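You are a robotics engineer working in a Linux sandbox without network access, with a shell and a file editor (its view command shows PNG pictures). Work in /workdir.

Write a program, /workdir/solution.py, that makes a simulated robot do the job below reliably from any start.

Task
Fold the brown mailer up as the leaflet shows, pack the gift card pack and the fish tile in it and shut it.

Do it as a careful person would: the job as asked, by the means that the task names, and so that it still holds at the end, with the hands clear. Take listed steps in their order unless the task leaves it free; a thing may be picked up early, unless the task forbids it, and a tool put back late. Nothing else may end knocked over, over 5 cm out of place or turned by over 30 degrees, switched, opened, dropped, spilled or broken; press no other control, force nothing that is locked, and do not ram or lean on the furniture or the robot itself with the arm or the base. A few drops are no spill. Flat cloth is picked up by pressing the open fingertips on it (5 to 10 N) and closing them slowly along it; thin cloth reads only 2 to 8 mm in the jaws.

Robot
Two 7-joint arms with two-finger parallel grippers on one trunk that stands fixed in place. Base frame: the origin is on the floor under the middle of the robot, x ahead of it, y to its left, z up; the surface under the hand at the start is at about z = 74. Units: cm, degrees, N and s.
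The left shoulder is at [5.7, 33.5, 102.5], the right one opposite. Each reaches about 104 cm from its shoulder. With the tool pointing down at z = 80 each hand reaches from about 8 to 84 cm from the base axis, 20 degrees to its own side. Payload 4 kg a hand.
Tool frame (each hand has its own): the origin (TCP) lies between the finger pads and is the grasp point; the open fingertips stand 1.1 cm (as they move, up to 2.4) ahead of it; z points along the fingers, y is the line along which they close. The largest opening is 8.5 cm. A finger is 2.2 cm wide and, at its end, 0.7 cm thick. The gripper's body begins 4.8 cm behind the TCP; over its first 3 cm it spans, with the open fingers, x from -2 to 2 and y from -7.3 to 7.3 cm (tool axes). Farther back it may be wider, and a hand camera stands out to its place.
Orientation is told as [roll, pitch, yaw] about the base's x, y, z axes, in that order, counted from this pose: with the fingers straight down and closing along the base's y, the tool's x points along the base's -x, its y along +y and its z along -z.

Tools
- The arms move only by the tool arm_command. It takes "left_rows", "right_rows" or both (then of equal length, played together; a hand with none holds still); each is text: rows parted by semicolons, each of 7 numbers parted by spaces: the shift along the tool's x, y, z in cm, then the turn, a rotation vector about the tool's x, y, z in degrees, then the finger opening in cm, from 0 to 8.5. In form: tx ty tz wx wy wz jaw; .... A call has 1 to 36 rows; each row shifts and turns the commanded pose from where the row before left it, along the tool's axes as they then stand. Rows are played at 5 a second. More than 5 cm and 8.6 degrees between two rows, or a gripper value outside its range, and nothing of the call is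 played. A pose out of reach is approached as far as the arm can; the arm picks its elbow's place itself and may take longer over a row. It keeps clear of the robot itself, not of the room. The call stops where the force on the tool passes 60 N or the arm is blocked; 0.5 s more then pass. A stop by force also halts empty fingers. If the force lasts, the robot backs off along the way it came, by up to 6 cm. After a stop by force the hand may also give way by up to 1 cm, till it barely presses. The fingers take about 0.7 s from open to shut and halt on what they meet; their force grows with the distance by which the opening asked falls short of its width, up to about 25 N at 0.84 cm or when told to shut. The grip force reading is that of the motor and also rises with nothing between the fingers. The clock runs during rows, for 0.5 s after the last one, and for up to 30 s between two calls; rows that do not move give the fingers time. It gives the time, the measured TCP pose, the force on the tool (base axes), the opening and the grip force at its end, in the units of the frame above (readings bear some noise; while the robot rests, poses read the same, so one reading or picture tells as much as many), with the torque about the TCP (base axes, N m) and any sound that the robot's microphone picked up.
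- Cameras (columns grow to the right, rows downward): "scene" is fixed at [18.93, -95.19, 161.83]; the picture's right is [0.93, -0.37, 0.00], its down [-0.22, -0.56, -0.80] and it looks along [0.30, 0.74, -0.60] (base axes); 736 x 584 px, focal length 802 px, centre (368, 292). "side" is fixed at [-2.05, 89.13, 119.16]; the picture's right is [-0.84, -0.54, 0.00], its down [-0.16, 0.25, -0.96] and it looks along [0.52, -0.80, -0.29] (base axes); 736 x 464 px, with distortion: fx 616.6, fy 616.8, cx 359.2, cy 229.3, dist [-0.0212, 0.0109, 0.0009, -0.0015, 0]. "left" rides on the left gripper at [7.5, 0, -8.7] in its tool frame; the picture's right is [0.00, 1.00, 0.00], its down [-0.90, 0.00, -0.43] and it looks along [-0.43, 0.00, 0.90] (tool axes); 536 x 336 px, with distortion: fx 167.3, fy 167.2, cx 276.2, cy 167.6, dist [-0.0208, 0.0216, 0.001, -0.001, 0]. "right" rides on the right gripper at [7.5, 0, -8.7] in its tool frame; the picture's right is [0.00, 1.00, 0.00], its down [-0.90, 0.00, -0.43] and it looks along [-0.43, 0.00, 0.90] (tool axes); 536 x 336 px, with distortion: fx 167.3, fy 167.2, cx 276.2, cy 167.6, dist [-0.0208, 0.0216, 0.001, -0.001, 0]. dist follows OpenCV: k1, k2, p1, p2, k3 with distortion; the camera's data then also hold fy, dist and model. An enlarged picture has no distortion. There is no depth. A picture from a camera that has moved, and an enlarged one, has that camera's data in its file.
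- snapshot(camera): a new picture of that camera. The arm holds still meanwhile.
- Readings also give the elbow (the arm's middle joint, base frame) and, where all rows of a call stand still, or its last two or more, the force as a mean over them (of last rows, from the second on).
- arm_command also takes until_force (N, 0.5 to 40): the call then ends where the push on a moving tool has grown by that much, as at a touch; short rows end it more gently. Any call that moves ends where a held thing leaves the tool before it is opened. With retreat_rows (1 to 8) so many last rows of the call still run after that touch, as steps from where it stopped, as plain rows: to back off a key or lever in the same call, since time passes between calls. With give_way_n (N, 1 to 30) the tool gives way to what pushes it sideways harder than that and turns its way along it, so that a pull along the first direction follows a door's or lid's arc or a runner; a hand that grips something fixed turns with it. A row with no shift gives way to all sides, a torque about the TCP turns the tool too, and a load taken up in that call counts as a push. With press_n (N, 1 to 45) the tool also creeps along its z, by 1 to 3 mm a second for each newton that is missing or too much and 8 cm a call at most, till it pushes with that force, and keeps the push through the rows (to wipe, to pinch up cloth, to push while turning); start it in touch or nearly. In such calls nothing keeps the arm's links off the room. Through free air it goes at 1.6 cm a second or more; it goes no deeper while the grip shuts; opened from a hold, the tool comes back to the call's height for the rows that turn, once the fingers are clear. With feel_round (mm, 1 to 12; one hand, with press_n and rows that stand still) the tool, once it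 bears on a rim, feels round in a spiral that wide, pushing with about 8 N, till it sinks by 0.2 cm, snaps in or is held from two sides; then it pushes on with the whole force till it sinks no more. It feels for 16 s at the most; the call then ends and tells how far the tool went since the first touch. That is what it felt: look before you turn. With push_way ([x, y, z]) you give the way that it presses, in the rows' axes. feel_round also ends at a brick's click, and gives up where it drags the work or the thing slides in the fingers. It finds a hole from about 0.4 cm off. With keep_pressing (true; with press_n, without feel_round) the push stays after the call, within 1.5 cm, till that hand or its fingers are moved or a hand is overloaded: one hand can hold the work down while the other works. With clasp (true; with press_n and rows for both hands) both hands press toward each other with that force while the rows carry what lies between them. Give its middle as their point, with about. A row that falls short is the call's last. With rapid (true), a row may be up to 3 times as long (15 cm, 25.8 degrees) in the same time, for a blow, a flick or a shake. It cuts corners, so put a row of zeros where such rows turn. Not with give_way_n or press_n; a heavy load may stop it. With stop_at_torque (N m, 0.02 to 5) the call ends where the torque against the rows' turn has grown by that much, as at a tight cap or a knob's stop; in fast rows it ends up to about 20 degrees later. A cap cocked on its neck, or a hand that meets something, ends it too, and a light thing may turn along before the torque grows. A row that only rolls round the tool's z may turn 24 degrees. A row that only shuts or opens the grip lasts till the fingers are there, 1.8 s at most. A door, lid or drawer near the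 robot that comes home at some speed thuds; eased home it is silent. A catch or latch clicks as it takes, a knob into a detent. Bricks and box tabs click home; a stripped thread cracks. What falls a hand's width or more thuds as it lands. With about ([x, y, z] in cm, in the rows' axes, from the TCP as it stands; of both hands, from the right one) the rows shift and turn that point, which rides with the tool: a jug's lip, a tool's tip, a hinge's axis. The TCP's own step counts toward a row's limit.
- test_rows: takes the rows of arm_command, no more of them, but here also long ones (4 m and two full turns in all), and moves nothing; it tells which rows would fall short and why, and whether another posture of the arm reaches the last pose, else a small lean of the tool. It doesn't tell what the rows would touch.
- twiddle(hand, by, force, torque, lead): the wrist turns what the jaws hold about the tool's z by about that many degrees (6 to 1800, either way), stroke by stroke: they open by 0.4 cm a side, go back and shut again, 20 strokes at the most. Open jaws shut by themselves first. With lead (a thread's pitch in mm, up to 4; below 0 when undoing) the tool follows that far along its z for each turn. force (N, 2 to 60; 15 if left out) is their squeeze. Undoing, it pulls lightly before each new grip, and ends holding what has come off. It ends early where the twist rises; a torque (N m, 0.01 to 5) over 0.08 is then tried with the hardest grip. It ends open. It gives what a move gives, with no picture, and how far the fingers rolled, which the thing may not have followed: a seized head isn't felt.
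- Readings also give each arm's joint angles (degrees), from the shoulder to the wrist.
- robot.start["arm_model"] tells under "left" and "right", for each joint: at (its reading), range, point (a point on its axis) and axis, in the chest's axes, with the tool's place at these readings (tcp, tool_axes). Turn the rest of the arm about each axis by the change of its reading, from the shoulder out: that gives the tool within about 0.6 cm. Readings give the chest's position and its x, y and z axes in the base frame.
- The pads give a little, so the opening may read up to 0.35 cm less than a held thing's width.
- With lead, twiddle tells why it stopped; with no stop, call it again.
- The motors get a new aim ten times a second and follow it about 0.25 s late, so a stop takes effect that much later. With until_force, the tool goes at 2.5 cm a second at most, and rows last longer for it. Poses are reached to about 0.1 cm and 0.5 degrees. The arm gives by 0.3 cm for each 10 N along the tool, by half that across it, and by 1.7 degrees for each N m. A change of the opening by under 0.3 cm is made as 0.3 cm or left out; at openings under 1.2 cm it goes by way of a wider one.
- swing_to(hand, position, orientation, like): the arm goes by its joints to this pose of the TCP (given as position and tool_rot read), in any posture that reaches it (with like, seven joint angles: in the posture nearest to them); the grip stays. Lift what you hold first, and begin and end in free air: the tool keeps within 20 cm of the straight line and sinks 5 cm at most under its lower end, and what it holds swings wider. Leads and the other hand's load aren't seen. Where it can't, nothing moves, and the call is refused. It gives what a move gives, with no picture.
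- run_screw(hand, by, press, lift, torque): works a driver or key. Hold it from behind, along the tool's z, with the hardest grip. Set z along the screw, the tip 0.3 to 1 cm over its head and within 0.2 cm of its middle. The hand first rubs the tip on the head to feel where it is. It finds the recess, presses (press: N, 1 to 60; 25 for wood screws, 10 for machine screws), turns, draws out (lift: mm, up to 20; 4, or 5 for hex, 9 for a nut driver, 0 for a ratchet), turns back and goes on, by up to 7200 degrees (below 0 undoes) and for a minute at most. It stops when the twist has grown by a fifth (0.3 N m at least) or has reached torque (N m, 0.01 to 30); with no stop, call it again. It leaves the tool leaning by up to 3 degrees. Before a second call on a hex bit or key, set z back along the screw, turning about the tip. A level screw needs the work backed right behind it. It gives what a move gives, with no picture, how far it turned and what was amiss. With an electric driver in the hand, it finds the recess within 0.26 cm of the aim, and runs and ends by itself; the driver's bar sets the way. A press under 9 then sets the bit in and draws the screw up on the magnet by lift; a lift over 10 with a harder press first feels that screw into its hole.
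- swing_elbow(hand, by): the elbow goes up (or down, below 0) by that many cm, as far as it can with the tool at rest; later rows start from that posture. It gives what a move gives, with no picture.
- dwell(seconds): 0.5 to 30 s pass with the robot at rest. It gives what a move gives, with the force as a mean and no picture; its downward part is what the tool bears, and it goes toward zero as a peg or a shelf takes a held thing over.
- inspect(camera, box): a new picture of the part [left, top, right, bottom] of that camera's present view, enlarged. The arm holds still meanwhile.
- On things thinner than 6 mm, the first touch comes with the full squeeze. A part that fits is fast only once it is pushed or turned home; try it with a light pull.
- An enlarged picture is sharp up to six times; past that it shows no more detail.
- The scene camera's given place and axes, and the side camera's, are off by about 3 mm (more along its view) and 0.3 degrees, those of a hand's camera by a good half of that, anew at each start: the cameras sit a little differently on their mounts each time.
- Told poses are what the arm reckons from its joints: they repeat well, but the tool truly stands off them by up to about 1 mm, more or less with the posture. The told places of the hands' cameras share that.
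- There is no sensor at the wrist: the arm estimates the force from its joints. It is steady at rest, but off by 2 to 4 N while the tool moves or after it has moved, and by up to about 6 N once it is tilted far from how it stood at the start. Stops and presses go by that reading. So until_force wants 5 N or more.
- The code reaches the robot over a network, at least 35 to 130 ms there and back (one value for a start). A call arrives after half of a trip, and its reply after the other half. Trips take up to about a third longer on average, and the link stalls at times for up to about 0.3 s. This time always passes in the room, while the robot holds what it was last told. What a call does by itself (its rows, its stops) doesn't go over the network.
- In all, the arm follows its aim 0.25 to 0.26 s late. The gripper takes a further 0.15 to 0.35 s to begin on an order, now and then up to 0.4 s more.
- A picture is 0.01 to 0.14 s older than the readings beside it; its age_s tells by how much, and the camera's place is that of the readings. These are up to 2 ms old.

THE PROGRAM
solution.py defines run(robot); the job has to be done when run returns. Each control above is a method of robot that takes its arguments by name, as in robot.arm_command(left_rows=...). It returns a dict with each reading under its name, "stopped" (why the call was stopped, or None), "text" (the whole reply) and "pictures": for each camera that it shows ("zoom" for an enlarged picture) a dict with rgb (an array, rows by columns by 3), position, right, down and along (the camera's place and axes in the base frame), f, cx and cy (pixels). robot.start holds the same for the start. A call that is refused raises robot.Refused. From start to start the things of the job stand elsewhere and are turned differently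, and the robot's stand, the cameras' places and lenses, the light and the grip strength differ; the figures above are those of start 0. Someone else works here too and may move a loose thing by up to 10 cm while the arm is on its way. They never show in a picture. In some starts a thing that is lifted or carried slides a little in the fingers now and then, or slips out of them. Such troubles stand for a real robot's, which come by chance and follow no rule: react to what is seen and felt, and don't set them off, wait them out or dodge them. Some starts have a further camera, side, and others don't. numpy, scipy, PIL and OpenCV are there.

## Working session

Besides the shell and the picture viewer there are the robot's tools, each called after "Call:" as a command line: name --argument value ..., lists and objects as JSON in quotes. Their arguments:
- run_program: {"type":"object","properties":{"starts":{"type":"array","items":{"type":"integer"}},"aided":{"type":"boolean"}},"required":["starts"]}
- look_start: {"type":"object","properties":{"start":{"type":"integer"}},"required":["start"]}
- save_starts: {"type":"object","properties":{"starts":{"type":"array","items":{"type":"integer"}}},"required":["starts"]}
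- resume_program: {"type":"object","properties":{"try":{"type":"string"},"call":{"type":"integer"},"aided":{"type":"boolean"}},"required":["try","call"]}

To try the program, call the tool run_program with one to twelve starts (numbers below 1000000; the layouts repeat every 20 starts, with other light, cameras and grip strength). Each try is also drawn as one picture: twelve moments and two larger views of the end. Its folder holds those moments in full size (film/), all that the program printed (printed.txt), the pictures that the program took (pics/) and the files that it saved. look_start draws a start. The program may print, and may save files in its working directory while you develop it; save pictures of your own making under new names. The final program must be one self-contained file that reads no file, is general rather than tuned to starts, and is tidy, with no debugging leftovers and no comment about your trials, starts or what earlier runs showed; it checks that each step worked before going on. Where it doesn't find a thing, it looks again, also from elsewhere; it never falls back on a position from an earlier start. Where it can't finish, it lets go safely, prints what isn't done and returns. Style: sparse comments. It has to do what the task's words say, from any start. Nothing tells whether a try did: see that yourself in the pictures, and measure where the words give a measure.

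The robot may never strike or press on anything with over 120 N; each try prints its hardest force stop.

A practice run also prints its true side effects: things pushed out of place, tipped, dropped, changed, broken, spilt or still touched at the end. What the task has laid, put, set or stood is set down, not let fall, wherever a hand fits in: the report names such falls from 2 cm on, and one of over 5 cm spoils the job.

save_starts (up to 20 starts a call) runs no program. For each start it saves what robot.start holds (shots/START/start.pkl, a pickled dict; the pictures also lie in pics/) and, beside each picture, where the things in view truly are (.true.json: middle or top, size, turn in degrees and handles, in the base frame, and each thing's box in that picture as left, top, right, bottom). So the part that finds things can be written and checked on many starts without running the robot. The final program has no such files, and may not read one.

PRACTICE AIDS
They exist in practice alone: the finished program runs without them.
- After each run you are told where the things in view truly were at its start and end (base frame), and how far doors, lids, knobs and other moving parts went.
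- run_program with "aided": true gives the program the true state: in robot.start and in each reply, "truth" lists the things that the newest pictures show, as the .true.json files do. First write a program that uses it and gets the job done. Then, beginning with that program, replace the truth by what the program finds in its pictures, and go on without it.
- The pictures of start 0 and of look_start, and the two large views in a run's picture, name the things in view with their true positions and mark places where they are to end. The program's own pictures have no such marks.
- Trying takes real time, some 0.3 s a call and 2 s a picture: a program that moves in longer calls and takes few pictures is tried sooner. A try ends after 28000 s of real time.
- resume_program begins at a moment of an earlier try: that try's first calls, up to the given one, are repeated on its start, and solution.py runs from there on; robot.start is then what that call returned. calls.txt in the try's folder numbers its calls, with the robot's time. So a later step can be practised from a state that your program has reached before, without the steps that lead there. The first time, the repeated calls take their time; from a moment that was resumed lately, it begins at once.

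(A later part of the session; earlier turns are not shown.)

```bash
cd /workdir; sed -n 331,700p src/c_job.py; cat src/d_run.py; cat dev/b.py; cat dev/dbg.py; cat dev/last.sh
```

```text
        self.go({'right': [(f(12, 16, 18), behind(0, 0), 4.5), (f(0, 27, 8), behind(5, 0), 4.5)],
                 'left': [(f(-6, 8, 18), on_lid, 0), (f(0, 14, 8), on_lid, 0)]}, step=3)
        self.confirm()
        arms.hold_down('left', f(0, 14, 0), on_lid, 34)
        self.turn_up('right', f(0, 24.2, 0), V, 5.4, V)
        self.go({'left': [(f(0, 14, 5), on_lid, 0), (f(0, 6, 12), on_base, 0), (f(0, -0.3, 12), on_base, 0)]})
        arms.hold_down('left', f(0, -0.3, 0), on_base, 34)
        self.go({'right': [flap(angle) for angle in range(5, 106, 5)]})
        arms.wait(3)
        self.go({'right': [flap(angle) for angle in range(100, 62, -5)]})
        self.go({'right': [flap(65, 2, 3), flap(65, 7.5, 3)]})
        self.go({'right': [(f(0, v, z), behind(lean, side), 0) for v, z, lean, side in (
            (22, 25, 0, 10), (24, 20, 10, 20), (23, 9, 20, 25), (19, 7, 30, 25), (15, 6, 38, 20), (11, 4.5, 46, 12), (9, 4, 48, 10))]})
        aim = 140
        self.go({'right': [wall(angle) for angle in np.linspace(70, aim, 13)]})
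        for _ in range(5):
            _, v, z = f.local(arms.tip('right'))
            lack = 145 - np.degrees(np.arctan2(z - 0.15, v - 6.15)) - 3.3
            if lack < 1.5:
                break
            aim += min(8, lack * 1.3)
            self.go({'right': wall(aim)}, step=0.3)
        arms.wait(5)
        self.go({'right': [wall(angle) for angle in np.linspace(aim, 75, 9)]})
        self.box.state.update(back=87, lid=-40, tuck=20)
        self.go({'right': [(f(0, 11, 3), behind(55), 0), (f(24, 11, 3.5), behind(55), 0)]})
        self.go({'left': [(f(0, -0.3, 14), on_base, 0), (f(-22, -2, 22), DOWN, 0)],
                 'right': [(f(26, 8, 12), behind(20), 0), (f(26, 2, 22), DOWN, 0)]}, step=3)

    def by_front_wall(self, hand, goal):
        """Pinches the front wall, takes the mailer to the goal and keeps hold. Returns the way off it."""
        f, s = self.box.frame(), SIDE[hand]

        def grip(f, r, jaw, angle=90):
            c, n = cs(angle)
            return f(s * (4.2 + r * 0.36), -6.15 - r * c, 0.15 + r * n), f.lean(s * 20, 0, f.V * s), jaw

        self.go({hand: [grip(f, 16, 3, 87), grip(f, 9, 3, 87)]}, step=3)
        self.confirm()
        self.go({hand: [grip(f, 2.4, 3, 87), grip(f, 2.4, 0.7)]})
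        self.arms.pinch(hand)
        self.go({hand: [grip(f.toward(goal, share), 2.4, 0) for share in np.linspace(0, 1, 6)]}, step=1.5)
        self.box.put(goal)
        return [grip(goal, 2.4, 3), grip(goal, 14, 3), (goal(s * 22, -6, 20), None, 0)]

    def bring_to(self, goal):
        self.go({'left': (vec(goal.x, max(goal.y, self.box['y']) + 30, self.z + 28), DOWN, 0)}, step=4)
        self.go({'right': self.by_front_wall('right', goal)})

    def fold_ears(self, s):
        hand, other = hands(s)
        f = self.box.frame()
        rot = f.lean(s * 35, 0, f.V * s)
        self.go({hand: (f(s * 22, -4, 16), rot, 0)}, step=3)
        way_off = self.by_front_wall(other, f)
        for e, ear in ((-1, 'front ear'), (1, 'back ear')):
            def at(angle, r=4.2):
                c, n = cs(angle)
                return f(s * (9.5 + r * c + 0.8 * n), e * (6.26 - r * n + 0.8 * c), 3.2), rot, 0

            self.go({hand: [(f(s * 20, e * 10.7, 4.2), rot, 0), at(-35, 6.5), *map(at, np.linspace(-35, 143, 20))]})
            self.arms.wait(5)
            self.go({hand: [*map(at, np.linspace(143, 60, 5)), (f(s * 20, e * 2, 4.2), rot, 0)]})
            self.box.state[ear, s] = 86
        self.go({hand: (f(s * 22, -4, 18), rot, 0), other: way_off})

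    def fold_side(self, s):
        arms, f = self.arms, self.box.frame()
        hand, other = hands(s)
        holder = f.lean(-s * 15, 0, f.V * s - f.U)

        def lean(outward, forward=0):
            return f.lean(s * outward, -forward, -f.U)

        def jaws(u_in, z_in, u_out, z_out, v=0):
            tilt = np.degrees(np.arctan2(z_in - z_out, u_out - u_in))
            return f(s * (u_in + u_out) / 2, v, (z_in + z_out) / 2), lean(tilt), np.hypot(u_out - u_in, z_in - z_out)

        self.go({other: [(f(-s * 12, -2, 18), holder, 0), (f(-s * 4, 0, 10), holder, 0)],
                 hand: [(f(s * 22, -2, 16), lean(7), 4), (f(s * 21.5, 0, 8), lean(7), 4)]}, step=3)
        self.confirm()
        arms.hold_down(other, f(-s * 4, 0, 0), holder, 36)
        self.turn_up(hand, f(s * 16.62, 0, 0), s * f.U, 5.83, -f.U, jaw=4, depth=2.4)

        # The upright inner wall draws the outer wall up after it.
        arms.ease(26)
        self.go({hand: [(f(s * (9.83 + 6.79 * c), 0, 1.65 + 6.79 * n), lean(0), 0) for c, n in map(cs, np.linspace(10, 91, 16))]})
        arms.wait(3)
        self.go({hand: [(None, None, 3), (f(s * 11, 0, 15.5), None, 3), (f(s * 25, 0, 17), lean(20), 3)]})

        # One finger holds the outer wall up while the other rolls the inner wall over it and down.
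        self.go({hand: [jaws(24, 12, 28, 7.5, 2.5), jaws(18.5, 8.5, 22.5, 4, 2.5)]})
        self.go({hand: [jaws(15.5, 8.5, 19.5, 4, 2.5), jaws(12.5, 9, 16.5, 4.5, 2.5), jaws(9.5, 9.3, 13.5, 4.8, 2.5)]}, step=1)
        self.go({hand: [jaws(7.8, 9, 11.5, 4.3, 2.5), jaws(6.6, 8.4, 10.2, 3.6, 2.5)]}, step=0.7)
        self.go({hand: [jaws(9.2 - 3.9 * cs(a)[0], 6.3 - 3.9 * cs(a)[1], 10, np.interp(a, (-30, 0, 45, 90), (3.6, 3.3, 2.5, 2.4)), 2.5)
                        for a in np.linspace(-25, 78, 22)]})
        self.go({hand: [(f(s * 9.3, 2.5, 2.6), lean(0), 1.5)] * 3})

        # Tilted, the palm comes down on the ridge and presses the tabs into their slots.
        self.go({hand: (f(s * 9.4, 2.8, 2.8), lean(0, 35), 1.5)}, step=1, turn=5)
        arms.jaws(hand, 0.9)
        arms.heard, idle = '', arms.lift_force(hand)
        for z in (1.0, 0.3, 0, -0.3, -0.6, -0.9, -1.2):
            self.go({hand: [(f(s * 9.4, 2.8, z), None, None)] * 2}, step=0.3, may_stop=True)
            if 'click' in arms.heard or arms.lift_force(hand) - idle > 48:
                break
        arms.bear(hand, 36, idle)
        arms.wait(4)
        self.go({hand: (arms.tip(hand) + Z, None, None)}, may_stop=True)
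        arms.jaws(hand, 2.5)
        self.box.state.update({('outer', s): 89.6, ('ridge', s): 81, ('inner', s): 98, ('front ear', s): 89.5, ('back ear', s): 89.5})
        self.go({hand: [(f(s * 9.4, -2, 10), None, None), (f(s * 18, -2, 18), lean(0), 0)]})
        self.go({other: [(f(-s * 4, 0, 2), None, 0), (f(-s * 5, 0, 10), None, 0), (f(-s * 20, -2, 18), None, 0)]})

    @staticmethod
    def lid_axes(f, lean):
        """For a lid that leans back by this angle: a point on it, the way up along it and its inward normal."""
        c, s = cs(lean)
        along, inward = f.V * s + Z * c, Z * s - f.V * c
        return (lambda u, l, d=0: f(u, 6.15, 6.23) + along * l + inward * d), along, inward

    def lid_lean(self):
        return 90 - self.box['back'] - self.box['lid']

    def fold_wing(self, s):
        f, rest = self.box.frame(), self.lid_lean()
        hand, other = hands(s)
        out = f.U * s
        on, along, inward = self.lid_axes(f, 22)
        holder = axes(out * cs(20)[1] - along * cs(20)[0], inward * s)

        def grip(lean, l, jaw, d=0):
            return self.lid_axes(f, lean)[0](s * (0.5 - (l - 10.5) * 0.36), l, d), holder, jaw

        def push(angle, r=4.0):
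            (c, n), (ct, st) = cs(angle), cs(np.interp(angle, (40, 130), (0, 38)))
            return (on(s * (8.7 + r * c + 0.8 * n), 7.2, r * n - 0.8 * c),
                    axes(-(unit(along + out) * ct + inward * st), -inward * s), 0)

        self.go({other: [(f(-s * 12, 8, 28), holder, 5), grip(rest, 20, 5, 1.5)],
                 hand: (f(s * 24, 4, 20), f.lean(s * 35, 0, f.V * s), 0)}, step=2.5)
        self.confirm()
        self.go({other: [grip(rest, 11, 5, 0.8), grip(rest, 10.5, 2), grip(rest, 10.5, 0.7)]}, step=1.5)
        self.arms.pinch(other)
        self.go({other: grip(22, 10.5, 0)}, step=1)
        self.go({hand: [push(-25, 8), *map(push, np.linspace(-25, 160, 30))]})
        self.arms.wait(5)
        self.go({hand: [*map(push, np.linspace(160, 70, 6)), (f(s * 22, 4, 18), None, 0)]})
        self.box.state['wing', s] = 94
        self.go({other: [grip(22, 10.5, 3), grip(22, 20, 3, 1), (f(-s * 18, 6, 28), f.lean(-s * 20, 0, -f.V * s), 0)]})

    def fold_tuck(self):
        """Bends the flap over in the pinch; the light mailer rocks back on its edge for that."""
        f, rest = self.box.frame(), self.lid_lean()
        first, rock = self.box['tuck'] - rest, max(0, 50 - rest)

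        def grip(tilt, angle, r, jaw):
            v, z = 11.97 * cs(rest)[1] - 0.15, 6.23 + 11.97 * cs(rest)[0]
            (c, s), (ca, sa) = cs(tilt), cs(angle)
            way = Z * ca - f.V * sa
            return f(0, 6.3 + v * c + z * s, z * c - v * s) + way * r, axes(-way, f.V * ca + Z * sa), jaw

        self.go({'left': (f(-28, 0, 28), DOWN, 0), 'right': [(f(10, 8, 30), f.lean(0, 0, f.V), 4), grip(0, first + 10, 10, 4)]}, step=3)
        self.confirm()
        self.go({'right': [grip(0, first, 2.5, 4), grip(0, first, 2.3, 0.7)]})
        self.arms.pinch('right')
        self.go({'right': [grip(rock * t, first + (65 - first) * t, 2.3, 0) for t in np.linspace(0, 1, 11)]})
        self.arms.wait(5)
        last = 68 - rest
        self.go({'right': [grip(rock * (1 - t), 65 + (last - 65) * t, 2.3, 0) for t in np.linspace(0, 1, 5)]})
        self.box.state['tuck'] = 67
        self.go({'right': [grip(0, last, 2.3, 3), grip(0, last, 10, 3), (f(16, -2, 28), DOWN, 0)]})

    def lower_lid(self):
        """Brings the lid over, wings first, until its crease keeps it half shut."""
        f, rest = self.box.frame(), self.lid_lean()
        U, V = f.U, f.V
        low, high = axes(-(U * 0.7 + V * 0.35 + Z * 0.62), -U), axes(-(U * 0.5 + V * 0.25 + Z * 0.8), -U)
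        holder = axes(V * 0.42 + U * 0.25 - Z * 0.91, -U)

        def push(angle, l=7, u=4.5, rot=low, gap=0.15):
            on, _, inward = self.lid_axes(f, -angle)
            return touch(on(u, l, -gap), rot, inward)

        self.go({'left': [(f(-10, -8, 20), holder, 0), (f(-3, -6.4, 14), holder, 0)],
                 'right': [(f(22, 8, 18), low, 0), push(-rest - 15, u=16, gap=1)]}, step=3)
        self.confirm()
        self.go({'right': push(-rest - 15, gap=1)}, step=3)
        self.arms.hold_down('left', f(-3, -6.4, 6.4), holder, 22)
        self.go({'right': [*map(push, np.linspace(-rest - 15, 10, 10)), push(20, 8, 3), push(30, 9, 1.5, high), push(40, 9.5, 0, high)]})
        self.go({'left': [(f(-3, -7.5, 7.2), None, 0), (f(-6, -11, 8), f.lean(-10, -10, -U), 0), (f(-22, -8, 18), DOWN, 0)]})
        self.go({'right': [push(angle, l, 0, high) for angle, l in ((45, 8.5), (50, 7), (55, 6), (62, 6), (70, 6), (76, 6))]})
        self.arms.wait(5)
        self.box.state['lid'] = 42
        self.go({'right': [*(push(angle, 6, 0, high) for angle in (60, 45, 30)), (f(8, 8, 20), high, 0)]})

    def shut(self):
        """One hand straddles the lid's crease and presses the lid down, the other steers the flap in."""
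        f = self.box.frame()
        U, V = f.U, f.V
        steer = axes(U * 0.3 + V * 0.3 - Z, -U)

        def straddle(tilt, above=0):
            c, s = cs(tilt)
            closing, up = V * c - Z * s, Z * c + V * s
            return f(0, 6.4, 5.4) - closing * 2.5 + up * above, axes(-(up * cs(25)[0] + U * cs(25)[1]), closing), 5

        def flap(lid, angle, r):
            (on, along, inward), (c, s) = self.lid_axes(f, -lid), cs(angle)
            way = inward * c - along * s
            return touch(on(0, 11.97 + r * c, r * s) - way * 0.15, steer, way)

        self.go({'right': [(f(8, 8, 22), straddle(30)[1], 5), straddle(40, 7)],
                 'left': [(f(-12, -11, 22), steer, 0), (f(-1, -11.5, 19), steer, 0)]}, step=3)
        self.confirm()
        self.go({'right': [straddle(42, 3), straddle(43)]}, step=0.6)
        self.go({'left': [flap(55, angle, 4.3) for angle in (35, *range(45, 121, 5))]})
        for tilt, lid, angle, r in ((38, 61, 119, 4.3), (34.5, 65, 117, 4.1), (31, 69, 114, 3.6), (27.5, 73, 110, 2.9)):
            self.go({'right': straddle(tilt), 'left': flap(lid, angle, r)}, step=0.5)
        self.go({'left': [(f(-1, -9, 9), None, 0), (f(-22, -6, 20), DOWN, 0)]})
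        self.go({'right': straddle(13)}, turn=3)
        self.arms.wait(3)
        self.box.state.update(lid=90, tuck=89)
        self.go({'right': [straddle(13, 5), (f(0, -3.5, 9), f.lean(20, 0, V), 0), (f(0, -3.5, 7.5), None, 0)]})
        self.go({'right': (f(0, -3.5, 6.4), None, 0)}, step=0.3)
        self.arms.wait(5)
        self.go({'right': [(f(2, -3.5, 12), None, 0), (f(20, -2, 22), DOWN, 0)]})

    # The course of the job

    def withdraw(self):
        """Lets go and backs both hands off along their fingers."""
        arms = self.arms
        arms.holding = None
        arms.sync()
        for move in (lambda hand: (arms.tip(hand) + Z * 0.2, None, min(8, max(3, arms.opening(hand) + 1.2))),
                     lambda hand: (arms.tip(hand) - arms.pose(hand)[1][:, 2] * 9, None, None),
                     lambda hand: (vec(*arms.tip(hand)[:2] - SIDE[hand] * vec(0, 10), self.z + 26), None, None)):
            for hand in HANDS:
                try:
                    self.go({hand: move(hand)}, may_stop=True)
                except Trouble:
                    pass

    def achieve(self, what, act, measure, done, tries=4):
        for _ in range(tries):
            if done():
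                return
            try:
                act()
            except Trouble as trouble:
                print('%s: %s' % (what, trouble))
                self.withdraw()
            measure()
        if not done():
            raise Unfinished(what + ' did not succeed')

    def place(self, goal, free=None):
        self.achieve('moving the mailer', lambda: self.bring_to(goal), lambda: self.look(free),
                     lambda: self.box.frame().near(goal, 2.5, 7))

    def fold(self, what, act, wanted, free=None, at=None):
        """Folds until the hinges are measured within their wanted ranges."""
        free = {**dict.fromkeys(wanted, FOLD), **(free or {})}

        def act_in_place():
            if at:
                self.place(at, free)
            act()

        self.achieve(what, act_in_place, lambda: self.look(free),
                     lambda: all(low <= self.box[hinge] <= high for hinge, (low, high) in wanted.items()))

    def clear_the_table(self):
        for item in self.items.values():
            self.achieve('setting the %s aside' % item.name, lambda: self.park(item), lambda: self.look_at(item),
                         lambda: self.is_clear(item))

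    def lay_out(self):
        self.look()
        self.achieve('laying the blank out', lambda: (self.clear_the_table(), self.shove()), self.look,
                     lambda: self.box.frame().near(self.laid_out(), 1.2, 3), tries=6)
        self.clear_the_table()

    def steps(self):
        middle, lid = self.middle(), {'lid': LID, 'tuck': FOLD}
        yield 'laying the blank out', lambda what: self.lay_out()
        yield 'the front wall', lambda what: self.fold(what, self.fold_front, {'front': (70, 110)})
        yield 'the back wall', lambda what: self.fold(what, self.fold_back, {'back': (70, 110)}, lid, self.drawn_in())
        for s, side in ((-1, 'left'), (1, 'right')):
            yield 'the %s ears' % side, lambda what, s=s: self.fold(
                what, lambda: self.fold_ears(s), {('front ear', s): (50, 120), ('back ear', s): (50, 120)}, lid, middle)
        for s, side in ((1, 'right'), (-1, 'left')):
            yield 'the %s side' % side, lambda what, s=s: self.fold(
                what, lambda: self.fold_side(s), {('outer', s): (80, 100), ('ridge', s): (60, 120), ('inner', s): (70, 130)}, lid, middle)
        for s, side in ((1, 'right'), (-1, 'left')):
            yield 'the %s wing' % side, lambda what, s=s: self.fold(what, lambda: self.fold_wing(s), {('wing', s): (78, 120)}, lid, middle)
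        yield 'the tuck flap', lambda what: self.fold(what, self.fold_tuck, {'tuck': (50, 110)}, lid, middle)
        for item in self.items.values():
            yield 'packing the ' + item.name, lambda what, item=item: self.achieve(
                what, lambda: self.pack(item), lambda: self.look_inside(item), lambda: item.name in self.slots)
        yield 'lowering the lid', lambda what: self.fold(what, self.lower_lid, {'lid': (25, 100)}, lid, middle)
        yield 'shutting the lid', lambda what: self.fold(what, self.shut, {'lid': (85, 100)}, lid)


def run(robot):
    job = Job(robot)
    left = ['looking the table over', 'all that follows']
    try:
        job.start()
        steps = list(job.steps())
        for i, (what, step) in enumerate(steps):
            left = [name for name, _ in steps[i:]]
            step(what)
        print('The mailer is folded, packed and shut.')
    except (Trouble, Unfinished, robot.Refused) as reason:
        job.withdraw()
        print('Stopped: %s. Not done: %s.' % (reason, ', '.join(left)))
import sys,glob,pickle
# b.py [last] [run step]
src=''.join(open(f).read() for f in sorted(glob.glob('/workdir/src/[a-d]_*.py')))
if sys.argv[1:]==['final']: open('/workdir/solution.py','w').write(src); sys.exit()
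last=int(sys.argv[1]) if len(sys.argv)>1 else 99; res=None
if len(sys.argv)>3:
    d=glob.glob('/workdir/runs/%03d_*'%int(sys.argv[2]))[0]; res=open(d+'/st%02d.pkl'%int(sys.argv[3]),'rb').read(); print(d.split('/')[-1],'call',pickle.loads(res)['n'])
    import zlib,base64; res='__import__("zlib").decompress(__import__("base64").b64decode(%r))'%base64.b64encode(zlib.compress(res))
open('/workdir/solution.py','w').write(src+open('/workdir/dev/dbg.py').read()+'\nLAST=%d\nRESUME=%s\n'%(last,res))


# ---- development harness ----
import pickle, sys, os, traceback, time
from PIL import Image
np.set_printoptions(precision=2, suppress=True, linewidth=200)
_L=open('log.txt','w')
def log(*a): _L.write(' '.join(map(str,a))+'\n'); _L.flush()
def print_(*a): log('PRINT',*a); print(*a)
NM={'front':'front wall','back':'back wall','lid':'lid','tuck':'tuck flap'}
for s_,w_ in ((-1,'left'),(1,'right')):
    NM.update({('front ear',s_):w_+' front ear',('back ear',s_):w_+' back ear',('outer',s_):w_+' outer wall',('ridge',s_):w_+' wall top',('inner',s_):w_+' inner wall',('wing',s_):w_+' lid wing'})
def short(k): return k if isinstance(k,str) else ''.join(w[0] for w in k[0].split())+'LR'[k[1]>0]
class Spy:
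    def __init__(s,robot,n0=0):
        s.r=robot; s.start=robot.start; s.Refused=robot.Refused; s.n=n0; s.T={}; s.last=robot.start; s.note(robot.start); s.prev=''
    def note(s,r):
        for t in r.get('truth',[]): s.T[t['name'].replace('brown mailer ','')]=dict(t,n=s.n)
    def pose(s):
        m=s.T.get('brown mailer')
        if not m: return None
        yaw=m['yaw']; a,b=s.T.get('left outer wall'),s.T.get('right outer wall')
        if a and b and a['n']==b['n']==m['n']:
            d=np.array(b['pivot'])-a['pivot']; y2=np.degrees(np.arctan2(d[1],d[0])); yaw=yaw+np.clip(wrap(y2-yaw),-.5,.5)
        return (*m['centre'][:2],yaw)
    def __getattr__(s,name):
        def call(**kw):
            r=getattr(s.r,name)(**kw); s.n+=1; s.note(r)
            if name in ('inspect','snapshot'): return r
            s.last=r
            fr=sys._getframe(1)
            while fr.f_code.co_name in ('go','jaws','wait','take','pinch','<lambda>','swing'): fr=fr.f_back
            hs=[h for h in HANDS if h+'_rows' in kw or kw.get('hand')==h]
            def tip(h): return np.array(r[h+'_position'])+rpy(*r[h+'_tool_rot'])[:,2]*ahead(np.clip(r[h+'_opening'],0,8.5))
            p=s.pose(); tr=''
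            if p:
                tr='%.1f %.1f %.1f'%p+(' tilt%d'%s.T['brown mailer']['tilt'] if s.T['brown mailer']['tilt'] else '')
                now={short(k):round(s.T[v]['now']) for k,v in NM.items() if v in s.T}
                old=getattr(s,'old',{}); tr+=''.join(' %s=%d'%(k,v) for k,v in now.items() if abs(v-old.get(k,0))>=2); s.old={k:(v if abs(v-old.get(k,0))>=2 else old.get(k,0)) for k,v in now.items()}
                for k in ITEMS:
                    if k in s.T:
                        c=tuple(s.T[k]['centre']); o=s.__dict__.setdefault('io',{})
                        if k in o and np.abs(np.subtract(c,o[k])).max()>.25: tr+=' %s%s/%d%s'%(k[:4],c,s.T[k]['yaw'],'T%d'%s.T[k]['tilt'] if s.T[k].get('tilt') else '')
                        o[k]=c
            extra=[l[:150] for l in r['text'].split('\n') if not l.startswith(('time_s','left_','right_','chest','left joints','right joints','stopped'))]
            log('#%d %s:%d'%(s.n,fr.f_code.co_name,fr.f_lineno),' '.join('%s(%.1f %.1f %.2f)F(%.0f %.0f %.0f)%s'%(h[0],*tip(h),*r[h+'_wrist_force'],'o%.2f'%r[h+'_opening'] if r[h+'_opening']>.05 else '') for h in hs),'STOP '+str(r['stopped'])[:120] if r['stopped'] else '',extra or '','|',tr)
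            for h in hs:
                j=r[h+'_joint angles']
                if j[5]<15 or abs(j[4])>95 or abs(j[6])>168 or j[3]>138: log('   J',h,[round(x) for x in j])
            if 'out of reach' in r['text']: log('   joints',r['left_joint angles'],r['right_joint angles'])
            return r
        return call
Spy.old={}
_fit=Job.fit; _misfit=Fit.misfit; MIS=[]
def misfit(s,state):
    m=_misfit(s,state); MIS.append((m,dict(state))); return m
Fit.misfit=misfit
def draw(thing,views,state,name):
    ims=[]
    for v in views[:2]:
        im=v.rgb.copy()
        for p in thing.parts(state): cv2.polylines(im,[cv2.convexHull((v.project(p)*16).astype(np.int32))],True,(0,255,255),1,cv2.LINE_AA,4)
        ims.append(im)
    Image.fromarray(np.hstack(ims)).save(name+'.jpg',quality=88)
_vi=View.__init__
def vi(s,picture,height): _vi(s,picture,height); s.rgb=picture['rgb']; s.pic=picture
View.__init__=vi
def err(spy,thing,st):
    if thing.name in ITEMS:
        t=spy.T.get(thing.name); return 'err %.2f %.2f %.1f'%(st['x']-t['centre'][0],st['y']-t['centre'][1],wrap(st['yaw']-t['yaw'],180)) if t else ''
    p=spy.pose(); return 'err %.2f %.2f %.1f'%(st['x']-p[0],st['y']-p[1],wrap(st['yaw']-p[2])) if p else ''
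def fit(s,thing,views,free=None,search=False):
    MIS.clear(); st0=dict(thing.state); t0=time.process_time(); ok=_fit(s,thing,views,free,search); spy=s.robot
    st=MIS[-1][1] if MIS else thing.state
    log('FIT@%d'%spy.n,thing.name[:6],'ok' if ok else 'BAD','m',' '.join('%.2f'%m for m,_ in MIS),'(%.1f %.1f %.1f)'%(st['x'],st['y'],st['yaw']),err(spy,thing,st),' '.join('%s=%.0f/%s'%(short(k),st[k],'%.0f'%spy.T[NM[k]]['now'] if NM[k] in spy.T else '?') for k in (free or {})))
    draw(thing,views,st,'f%03d'%spy.n)
    pickle.dump(dict(name=thing.name,st0=st0,free=free,search=search,pics=[{k:v_ for k,v_ in v.pic.items()} for v in views],T=spy.T,pose=spy.pose(),z=s.z),open('f%03d_%s.pkl'%(spy.n,thing.name[:4]),'wb'))
    return ok
Job.fit=fit
_climb=Fit.climb
def confirm(s,*a,**k):
    got=[]
    def climb(f,*aa): r=_climb(f,*aa); got.append((f,r[1])); return r
    Fit.climb=climb
    try: _confirm(s,*a,**k)
    finally:
        Fit.climb=_climb
        if got:
            f,st=got[-1]; log('CONF@%d'%s.robot.n,'m %.2f'%_misfit(f,s.box.state),'plan',err(s.robot,s.box,s.box.state),'seen',err(s.robot,s.box,st)); draw(s.box,f.views,s.box.state,'c%03d'%s.robot.n)
_confirm=Job.confirm; Job.confirm=confirm
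def save(job,i):
    pickle.dump(dict(box=job.box.state,items={k:v.state for k,v in job.items.items()},z=job.z,table=job.table.__dict__,slots=job.slots,mounts=job.mounts,n=job.robot.n,i=i,
        extra={k:v for k,v in job.__dict__.items() if k not in('robot','arms','go','box','items','table','z','slots','mounts')}),open('st%02d.pkl'%i,'wb'))
def run(robot):
    import builtins
    globals()['print']=lambda *a:(log('PRINT',*a),builtins.print(*a))
    first=0
    try:
        if RESUME:
            d=pickle.loads(RESUME); spy=Spy(robot,d['n']); job=Job.__new__(Job); job.robot=spy; job.arms=Arms(spy); job.go=job.arms.go
            job.z=d['z']; job.table=Table.__new__(Table); job.table.__dict__.update(d['table']); job.slots=d['slots']; job.mounts=d['mounts']; job.__dict__.update(d['extra'])
            job.box=Thing('mailer'); job.box.state=d['box']; job.items={k:Thing(k,**v) for k,v in d['items'].items()}; first=d['i']
        else:
            spy=Spy(robot); job=Job(spy); job.start(); log('TABLE z %.2f edge %.1f foot %.1f'%(job.z,job.table.edge,job.table.foot))
            t=job.table; Image.fromarray((np.dstack([t.leaflet*255,t.top*120+t.open*100,job.in_the_way()*200])[::-1,::-1]).astype('u1')).save('table.png')
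        for i,(what,step) in enumerate(job.steps()):
            if i<first: continue
            save(job,i); log('STEP',i,what,'call',spy.n,'t=%.0f'%spy.last['time_s'])
            if i>LAST: break
            step(what)
        else: log('DONE t=%.0f'%spy.last['time_s'])
    except Exception as e:
        log('ABORT',repr(e)[:200],spy.last['left_joint angles'],spy.last['right_joint angles'])
        if not isinstance(e,(Trouble,Unfinished)): log(traceback.format_exc()[-900:])
d=$(ls -d /workdir/runs/* | sort -t/ -k4 -n | tail -${1:-1} | head -1); echo $d; cat $d/log.txt; cat $d/printed.txt
```

```bash
cd /workdir; ls runs | tail -5; sh dev/last.sh | cut -c1-170 | sed -n 1,140p
```

```text
056_start19
058_start101
059_start101
060_start101
061_start101
/workdir/runs/061_start101
#1 start:631 l(54.2 26.8 108.07)F(2 1 -0) r(51.3 -18.2 107.99)F(-0 1 3)   | 53.7 7.3 152.0
#2 start:633 l(42.0 22.0 111.98)F(1 2 -1) r(42.0 -22.1 111.97)F(2 2 1)   | 53.7 7.3 152.0
#3 start:637 l(42.0 22.0 111.95)F(1 3 1)   | 53.7 7.3 152.0
#4 survey:586 l(42.0 22.0 112.06)F(-1 2 1) r(42.0 -22.0 111.98)F(-0 -1 2)   | 53.7 7.3 152.0
#7 survey:586 l(52.0 34.0 110.07)F(2 2 -1) r(52.0 -33.9 109.97)F(-0 -0 -3)   | 53.7 7.3 152.0
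FIT@9 mailer ok m 0.33 0.01 (53.9 7.1 152.3) err 0.17 -0.17 0.3 
FIT@9 gift c ok m 1.00 0.05 (38.7 -30.0 16.2) err 0.32 -0.76 -0.8 
FIT@9 fish t ok m 1.00 0.01 (49.5 32.8 192.6) err 0.22 0.08 2.6 
#10 feel_table:655 r(50.5 -28.6 76.01)F(1 2 0)   | 53.7 7.3 152.0
#11 feel_table:656 r(50.5 -28.5 73.94)F(2 1 -0) STOP stopped in row 17 (right hand): the force on the tool changed by as much as was asked; the commanded pose now lies on
#12 feel_table:659 r(50.5 -28.5 102.07)F(0 0 -0)   | 53.7 7.3 152.0
TABLE z 73.94 edge 26.0 foot 72.5
STEP 0 laying the blank out call 12 t=32
#13 stand_by:610 l(56.1 27.1 101.92)F(0 1 -0) r(55.9 -12.8 101.93)F(2 2 3)   | 53.7 7.3 152.4
FIT@15 mailer ok m 0.03 (53.8 7.1 152.3) err 0.12 -0.17 -0.1 
#16 take_up:707 r(38.6 -29.9 79.93)F(-0 0 -0)o7.45   | 53.7 7.3 152.0
FIT@17 gift c ok m 0.00 (38.4 -29.6 16.7) err 0.05 -0.37 -0.3 
#18 take_up:718 r(38.4 -29.6 74.63)F(2 0 0)o7.45   | 53.7 7.3 152.0
#19 take_up:719 r(38.5 -29.6 74.69)F(2 2 0)o5.85   | 53.7 7.3 152.0
#20 take_up:720 r(38.5 -29.6 74.87)F(2 1 3)o5.49   | 53.7 7.3 152.0
#21 take_up:721 r(38.5 -29.5 75.96)F(0 1 -0)o5.49   | 53.7 7.3 152.0 gift(38.3, -29.2, 75.9)/17
#22 park:740 r(44.0 -39.6 75.94)F(1 2 2)o5.49   | 53.7 7.3 152.0 gift(43.6, -39.6, 75.8)/90
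   J right [-17, 32, -6, 133, 123, 0, 69]
#23 park:742 r(44.0 -39.5 74.88)F(2 1 2)o5.49   | 53.7 7.3 152.0 gift(43.6, -39.5, 74.8)/90
   J right [-22, 35, -13, 134, 124, 5, 69]
#24 park:743 r(44.0 -39.5 74.66)F(1 1 3)o7.39   | 53.7 7.3 152.0
   J right [-24, 37, -15, 133, 125, 7, 68]
#25 park:745 r(43.9 -39.5 85.93)F(-1 2 1)o7.39   | 53.7 7.3 152.4
   J right [13, 18, 32, 129, 146, -25, 46]
FIT@26 gift c ok m 0.00 (43.6 -39.6 -90.2) err 0.02 -0.07 -0.2 
#27 look_at:750 r(43.9 -39.4 99.93)F(0 2 0)o7.39   | 53.7 7.3 152.4
   J right [29, 1, 43, 114, 174, -50, 17]
#28 shove:812 l(42.3 22.6 79.92)F(2 2 0) r(65.3 -8.3 79.94)F(-1 1 -0)   | 53.7 7.3 152.4
   J right [37, 60, 37, 57, 146, -72, -5]
CONF@30 m 0.07 plan err 0.12 -0.17 -0.1 seen err 0.42 -0.17 -0.1
#31 shove:814 l(42.4 22.6 73.96)F(-1 3 4) r(65.4 -8.3 73.95)F(-1 1 4)   | 53.7 7.3 152.4
   J right [37, 64, 36, 59, 144, -66, -4]
#32 shove:815 l(29.9 9.4 73.97)F(3 6 6) r(65.2 1.6 73.98)F(-1 -0 1)   | 47.3 5.3 -170.3
   J right [42, 71, 38, 43, 143, -74, -16]
#33 shove:817 l(29.2 9.7 93.91)F(2 0 -1) r(65.9 1.1 93.91)F(1 2 2)   | 47.2 5.1 -169.8
   J right [33, 66, 39, 12, 144, -105, -26]
#34 stand_by:610 l(51.6 25.5 101.89)F(1 1 -1) r(51.5 -14.6 101.94)F(1 1 1)   | 47.2 5.1 -170.0
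   J right [48, 29, 45, 76, 160, -83, -5]
FIT@36 mailer ok m 0.02 (47.4 5.0 190.1) err 0.17 -0.11 0.1 
#37 shove:812 l(63.0 16.0 79.94)F(1 1 -2) r(31.7 -6.0 79.92)F(-0 0 1)   | 47.2 5.1 -169.8
   J right [71, 31, 34, 119, 152, -38, -19]
CONF@39 m 0.05 plan err 0.17 -0.11 -0.1 seen err 0.47 -0.11 -0.1
#40 shove:814 l(63.0 15.9 73.94)F(0 3 4) r(31.8 -5.9 73.95)F(2 3 6)   | 47.2 5.1 -169.8
   J right [65, 38, 26, 121, 144, -28, -12]
#41 shove:815 l(42.8 21.3 73.97)F(5 3 5) r(40.7 -15.2 73.96)F(-4 3 5)   | 42.2 2.8 -120.2
   J right [45, 40, 26, 118, 147, -30, 5]
#42 shove:815 l(33.9 18.3 73.96)F(6 6 7) r(48.9 -14.1 73.95)F(-2 -0 5)   | 41.8 2.1 -92.9
   J right [42, 46, 28, 102, 148, -40, 4]
#43 shove:817 l(33.2 18.7 93.87)F(2 2 1) r(49.3 -14.7 93.97)F(-0 2 -0)   | 41.8 2.1 -92.9
   J right [47, 29, 37, 90, 162, -68, -7]
#44 stand_by:610 l(45.4 22.1 101.86)F(1 1 -1) r(45.3 -18.1 101.95)F(-1 2 1)   | 41.8 2.1 -92.9
   J right [50, 18, 40, 89, 168, -77, -9]
FIT@46 mailer ok m 0.01 (42.0 1.9 267.4) err 0.22 -0.20 0.4 
STEP 1 the front wall call 46 t=92
#47 fold_front:844 l(44.0 1.9 81.83)F(2 3 2) r(30.8 -0.2 81.83)F(-1 1 2)o4.48   | 41.8 2.1 -92.9
   J right [82, 35, 43, 111, 148, -47, -114]
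CONF@49 m 0.02 plan err 0.22 -0.20 0.4 seen err 5.52 -6.60 38.7
#50 hold_down:235 l(44.1 1.9 75.66)F(2 1 -2)   | 41.8 2.1 -92.9
#51 hold_down:237 l(44.1 1.8 74.74)F(-6 5 26)   | 41.8 2.1 -92.9
#52 bear:231 l(44.1 1.8 74.74)F(-7 6 30)   | 41.8 2.1 -92.9
#53 turn_up:825 r(31.0 -0.2 75.61)F(1 1 1)o4.48   | 41.8 2.1 -92.9
   J right [84, 41, 39, 118, 141, -30, -112]
#54 turn_up:826 r(31.0 -0.1 74.31)F(1 1 9)o4.48   | 41.8 2.1 -92.9
   J right [82, 42, 36, 118, 139, -28, -110]
#55 turn_up:827 r(32.0 -0.2 74.25)F(-14 -2 9)o4.65   | 42.0 2.0 -92.5
   J right [79, 42, 35, 116, 141, -30, -110]
#56 turn_up:829 r(34.1 -0.5 78.46)F(-16 -1 10)o4.68   | 42.3 1.9 -91.7 front=44
   J right [80, 39, 41, 112, 146, -38, -111]
#57 turn_up:830    | 42.3 1.9 -91.7
#58 turn_up:831 r(31.3 -0.2 75.13)F(2 1 1)o4.48   | 42.3 1.9 -91.7 front=20
   J right [91, 42, 41, 121, 140, -22, -116]
#59 turn_up:832 r(35.7 -0.4 75.96)F(-3 1 1)o0.84   | 42.3 1.9 -91.7 front=83
   J right [71, 43, 36, 108, 143, -42, -107]
#60 turn_up:833 r(35.7 -0.4 76.00)F(-3 0 -0)o0.84   | 42.3 1.9 -91.7
   J right [72, 43, 36, 108, 143, -42, -107]
#61 turn_up:834 r(36.0 -0.4 76.07)F(3 -0 2)o0.31   | 42.3 1.9 -91.7 front=89
   J right [72, 43, 36, 108, 144, -41, -107]
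#62 fold_front:849 l(47.1 25.7 93.90)F(1 3 0)   | 42.1 1.9 -92.6
#63 fold_front:851 r(31.5 -7.5 76.09)F(0 3 2)o0.28   | 38.0 -6.0 -99.7
   J right [71, 36, 36, 123, 140, -32, -106]
#64 fold_front:853 r(33.2 -7.7 75.62)F(-3 0 12)o0.31   | 38.2 -6.0 -99.9 tilt1 front=142 back=2 feL=-7 feR=-7
   J right [33, 67, 22, 77, 141, -96, -96]
#65 fold_front:854    | 38.2 -6.0 -99.7 tilt1 front=144 feL=-18 feR=-18
#66 fold_front:855 r(31.6 -7.5 76.12)F(1 0 3)o0.28   | 38.1 -6.0 -99.9 front=90 back=0 feL=-6 feR=-6
   J right [71, 36, 36, 123, 140, -32, -105]
#67 fold_front:857 r(33.3 -21.5 96.00)F(0 0 2)   | 38.1 -6.0 -99.9 front=84
   J right [94, 4, 77, 118, 176, -61, -15]
#68 stand_by:610 l(42.0 14.1 101.94)F(2 1 -0) r(42.1 -26.0 102.02)F(0 3 0)   | 38.1 -6.0 -99.9
   J right [67, 16, 72, 99, 164, -77, 8]
FIT@70 mailer ok m 0.02 (38.3 -6.1 -99.8) err 0.25 -0.12 0.1 front=82/84
STEP 2 the back wall call 70 t=144
#71 fold_back:876 l(52.3 -8.4 81.86)F(1 1 0) r(65.0 -10.9 82.00)F(0 3 -0)o4.51   | 38.1 -6.0 -99.9
   J left [73, 48, 52, 113, -110, 38, -80]
   J right [41, 69, 70, 52, 118, -93, -93]
CONF@73 m 0.04 plan err 0.25 -0.12 0.1 seen err -10.95 -7.22 37.1
#74 hold_down:235 l(52.3 -8.4 75.66)F(2 3 -0)   | 38.1 -6.0 -99.9
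   J left [72, 57, 50, 114, -123, 43, -71]
#75 hold_down:237 l(52.3 -8.4 74.90)F(-2 6 24)   | 38.1 -6.0 -99.9
   J left [72, 59, 51, 114, -126, 45, -70]
#76 bear:231 l(52.3 -8.4 74.89)F(-4 8 31)   | 38.1 -6.0 -99.9
   J left [72, 59, 51, 115, -127, 45, -69]
#77 turn_up:825 r(66.1 -11.0 75.76)F(1 2 -1)o4.51   | 38.1 -6.0 -99.9
   J right [38, 75, 67, 48, 116, -90, -94]
#78 turn_up:826 r(66.2 -11.0 74.28)F(-1 3 5)o4.51   | 38.1 -6.0 -99.9
   J right [38, 76, 66, 48, 116, -89, -94]
#79 turn_up:827 r(65.0 -10.9 74.39)F(15 3 1)o4.68   | 38.1 -6.0 -99.9
   J right [41, 75, 67, 54, 116, -87, -91]
#80 turn_up:829 r(63.0 -10.7 78.42)F(9 0 4)o4.68   | 38.1 -6.0 -99.9 tuck=50
   J right [44, 70, 68, 59, 118, -88, -90]
#81 turn_up:830    | 38.1 -6.0 -99.9
#82 turn_up:831 r(66.0 -11.0 75.22)F(-0 2 -1)o4.51   | 38.1 -6.0 -99.9 tuck=24
   J right [29, 79, 63, 31, 116, -100, -102]
#83 turn_up:832 r(62.2 -10.5 76.17)F(5 -1 1)o0.67   | 38.1 -6.0 -99.9 tuck=85
   J right [47, 66, 59, 70, 126, -73, -90]
#84 turn_up:833 r(62.3 -10.4 76.14)F(4 -0 1)o0.67   | 38.1 -6.0 -99.9
   J right [47, 66, 59, 70, 126, -73, -90]
#85 turn_up:834 r(62.0 -10.4 76.14)F(-2 -0 0)o0.28   | 38.1 -6.0 -99.9 tuck=89
   J right [47, 66, 59, 69, 126, -73, -90]
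#86 fold_back:881 l(48.9 -7.8 81.90)F(0 2 -2)  ['left hand out of reach, approached as far as the arm can: row 6 (row 6: the arm would meet the other arm; short by 0.8 cm
   J left [86, 52, 64, 116, -103, 39, -108]
   joints [86.2, 52.0, 64.2, 115.5, -102.9, 39.1, -107.9] [46.8, 65.5, 58.7, 69.5, 125.6, -73.0, -89.8]
PRINT the back wall: a pose is out of reach
#87 withdraw:1116 l(48.8 -7.8 82.13)F(2 0 0)o3.00   | 38.4 -6.1 -99.9
   J left [89, 56, 70, 116, -103, 45, -110]
#88 withdraw:1116 r(62.2 -10.4 76.41)F(1 1 -0)o3.00   | 36.6 -5.8 -99.9 tuck=53
   J right [47, 65, 59, 70, 126, -72, -90]
#89 withdraw:1116 l(44.9 -4.6 89.54)F(2 1 1)o3.00   | 36.5 -5.8 -100.0
#90 withdraw:1116 r(62.1 -10.4 85.45)F(2 2 2)o3.00   | 36.4 -5.8 -100.0 tuck=50
   J right [47, 59, 62, 66, 130, -81, -93]
#91 withdraw:1116 l(45.0 5.4 99.95)F(0 1 -1)o3.00   | 36.4 -5.8 -100.0
#92 withdraw:1116 r(61.9 -20.3 100.03)F(0 2 -0)o3.00   | 36.4 -5.8 -100.0
   J right [39, 47, 66, 58, 138, -96, -88]
#93 stand_by:610 l(42.5 13.9 101.96)F(2 1 -1) r(42.2 -26.2 101.75)F(0 -0 1)   | 36.4 -5.8 -99.9
   J right [54, 11, 53, 99, 171, -74, 1]
```

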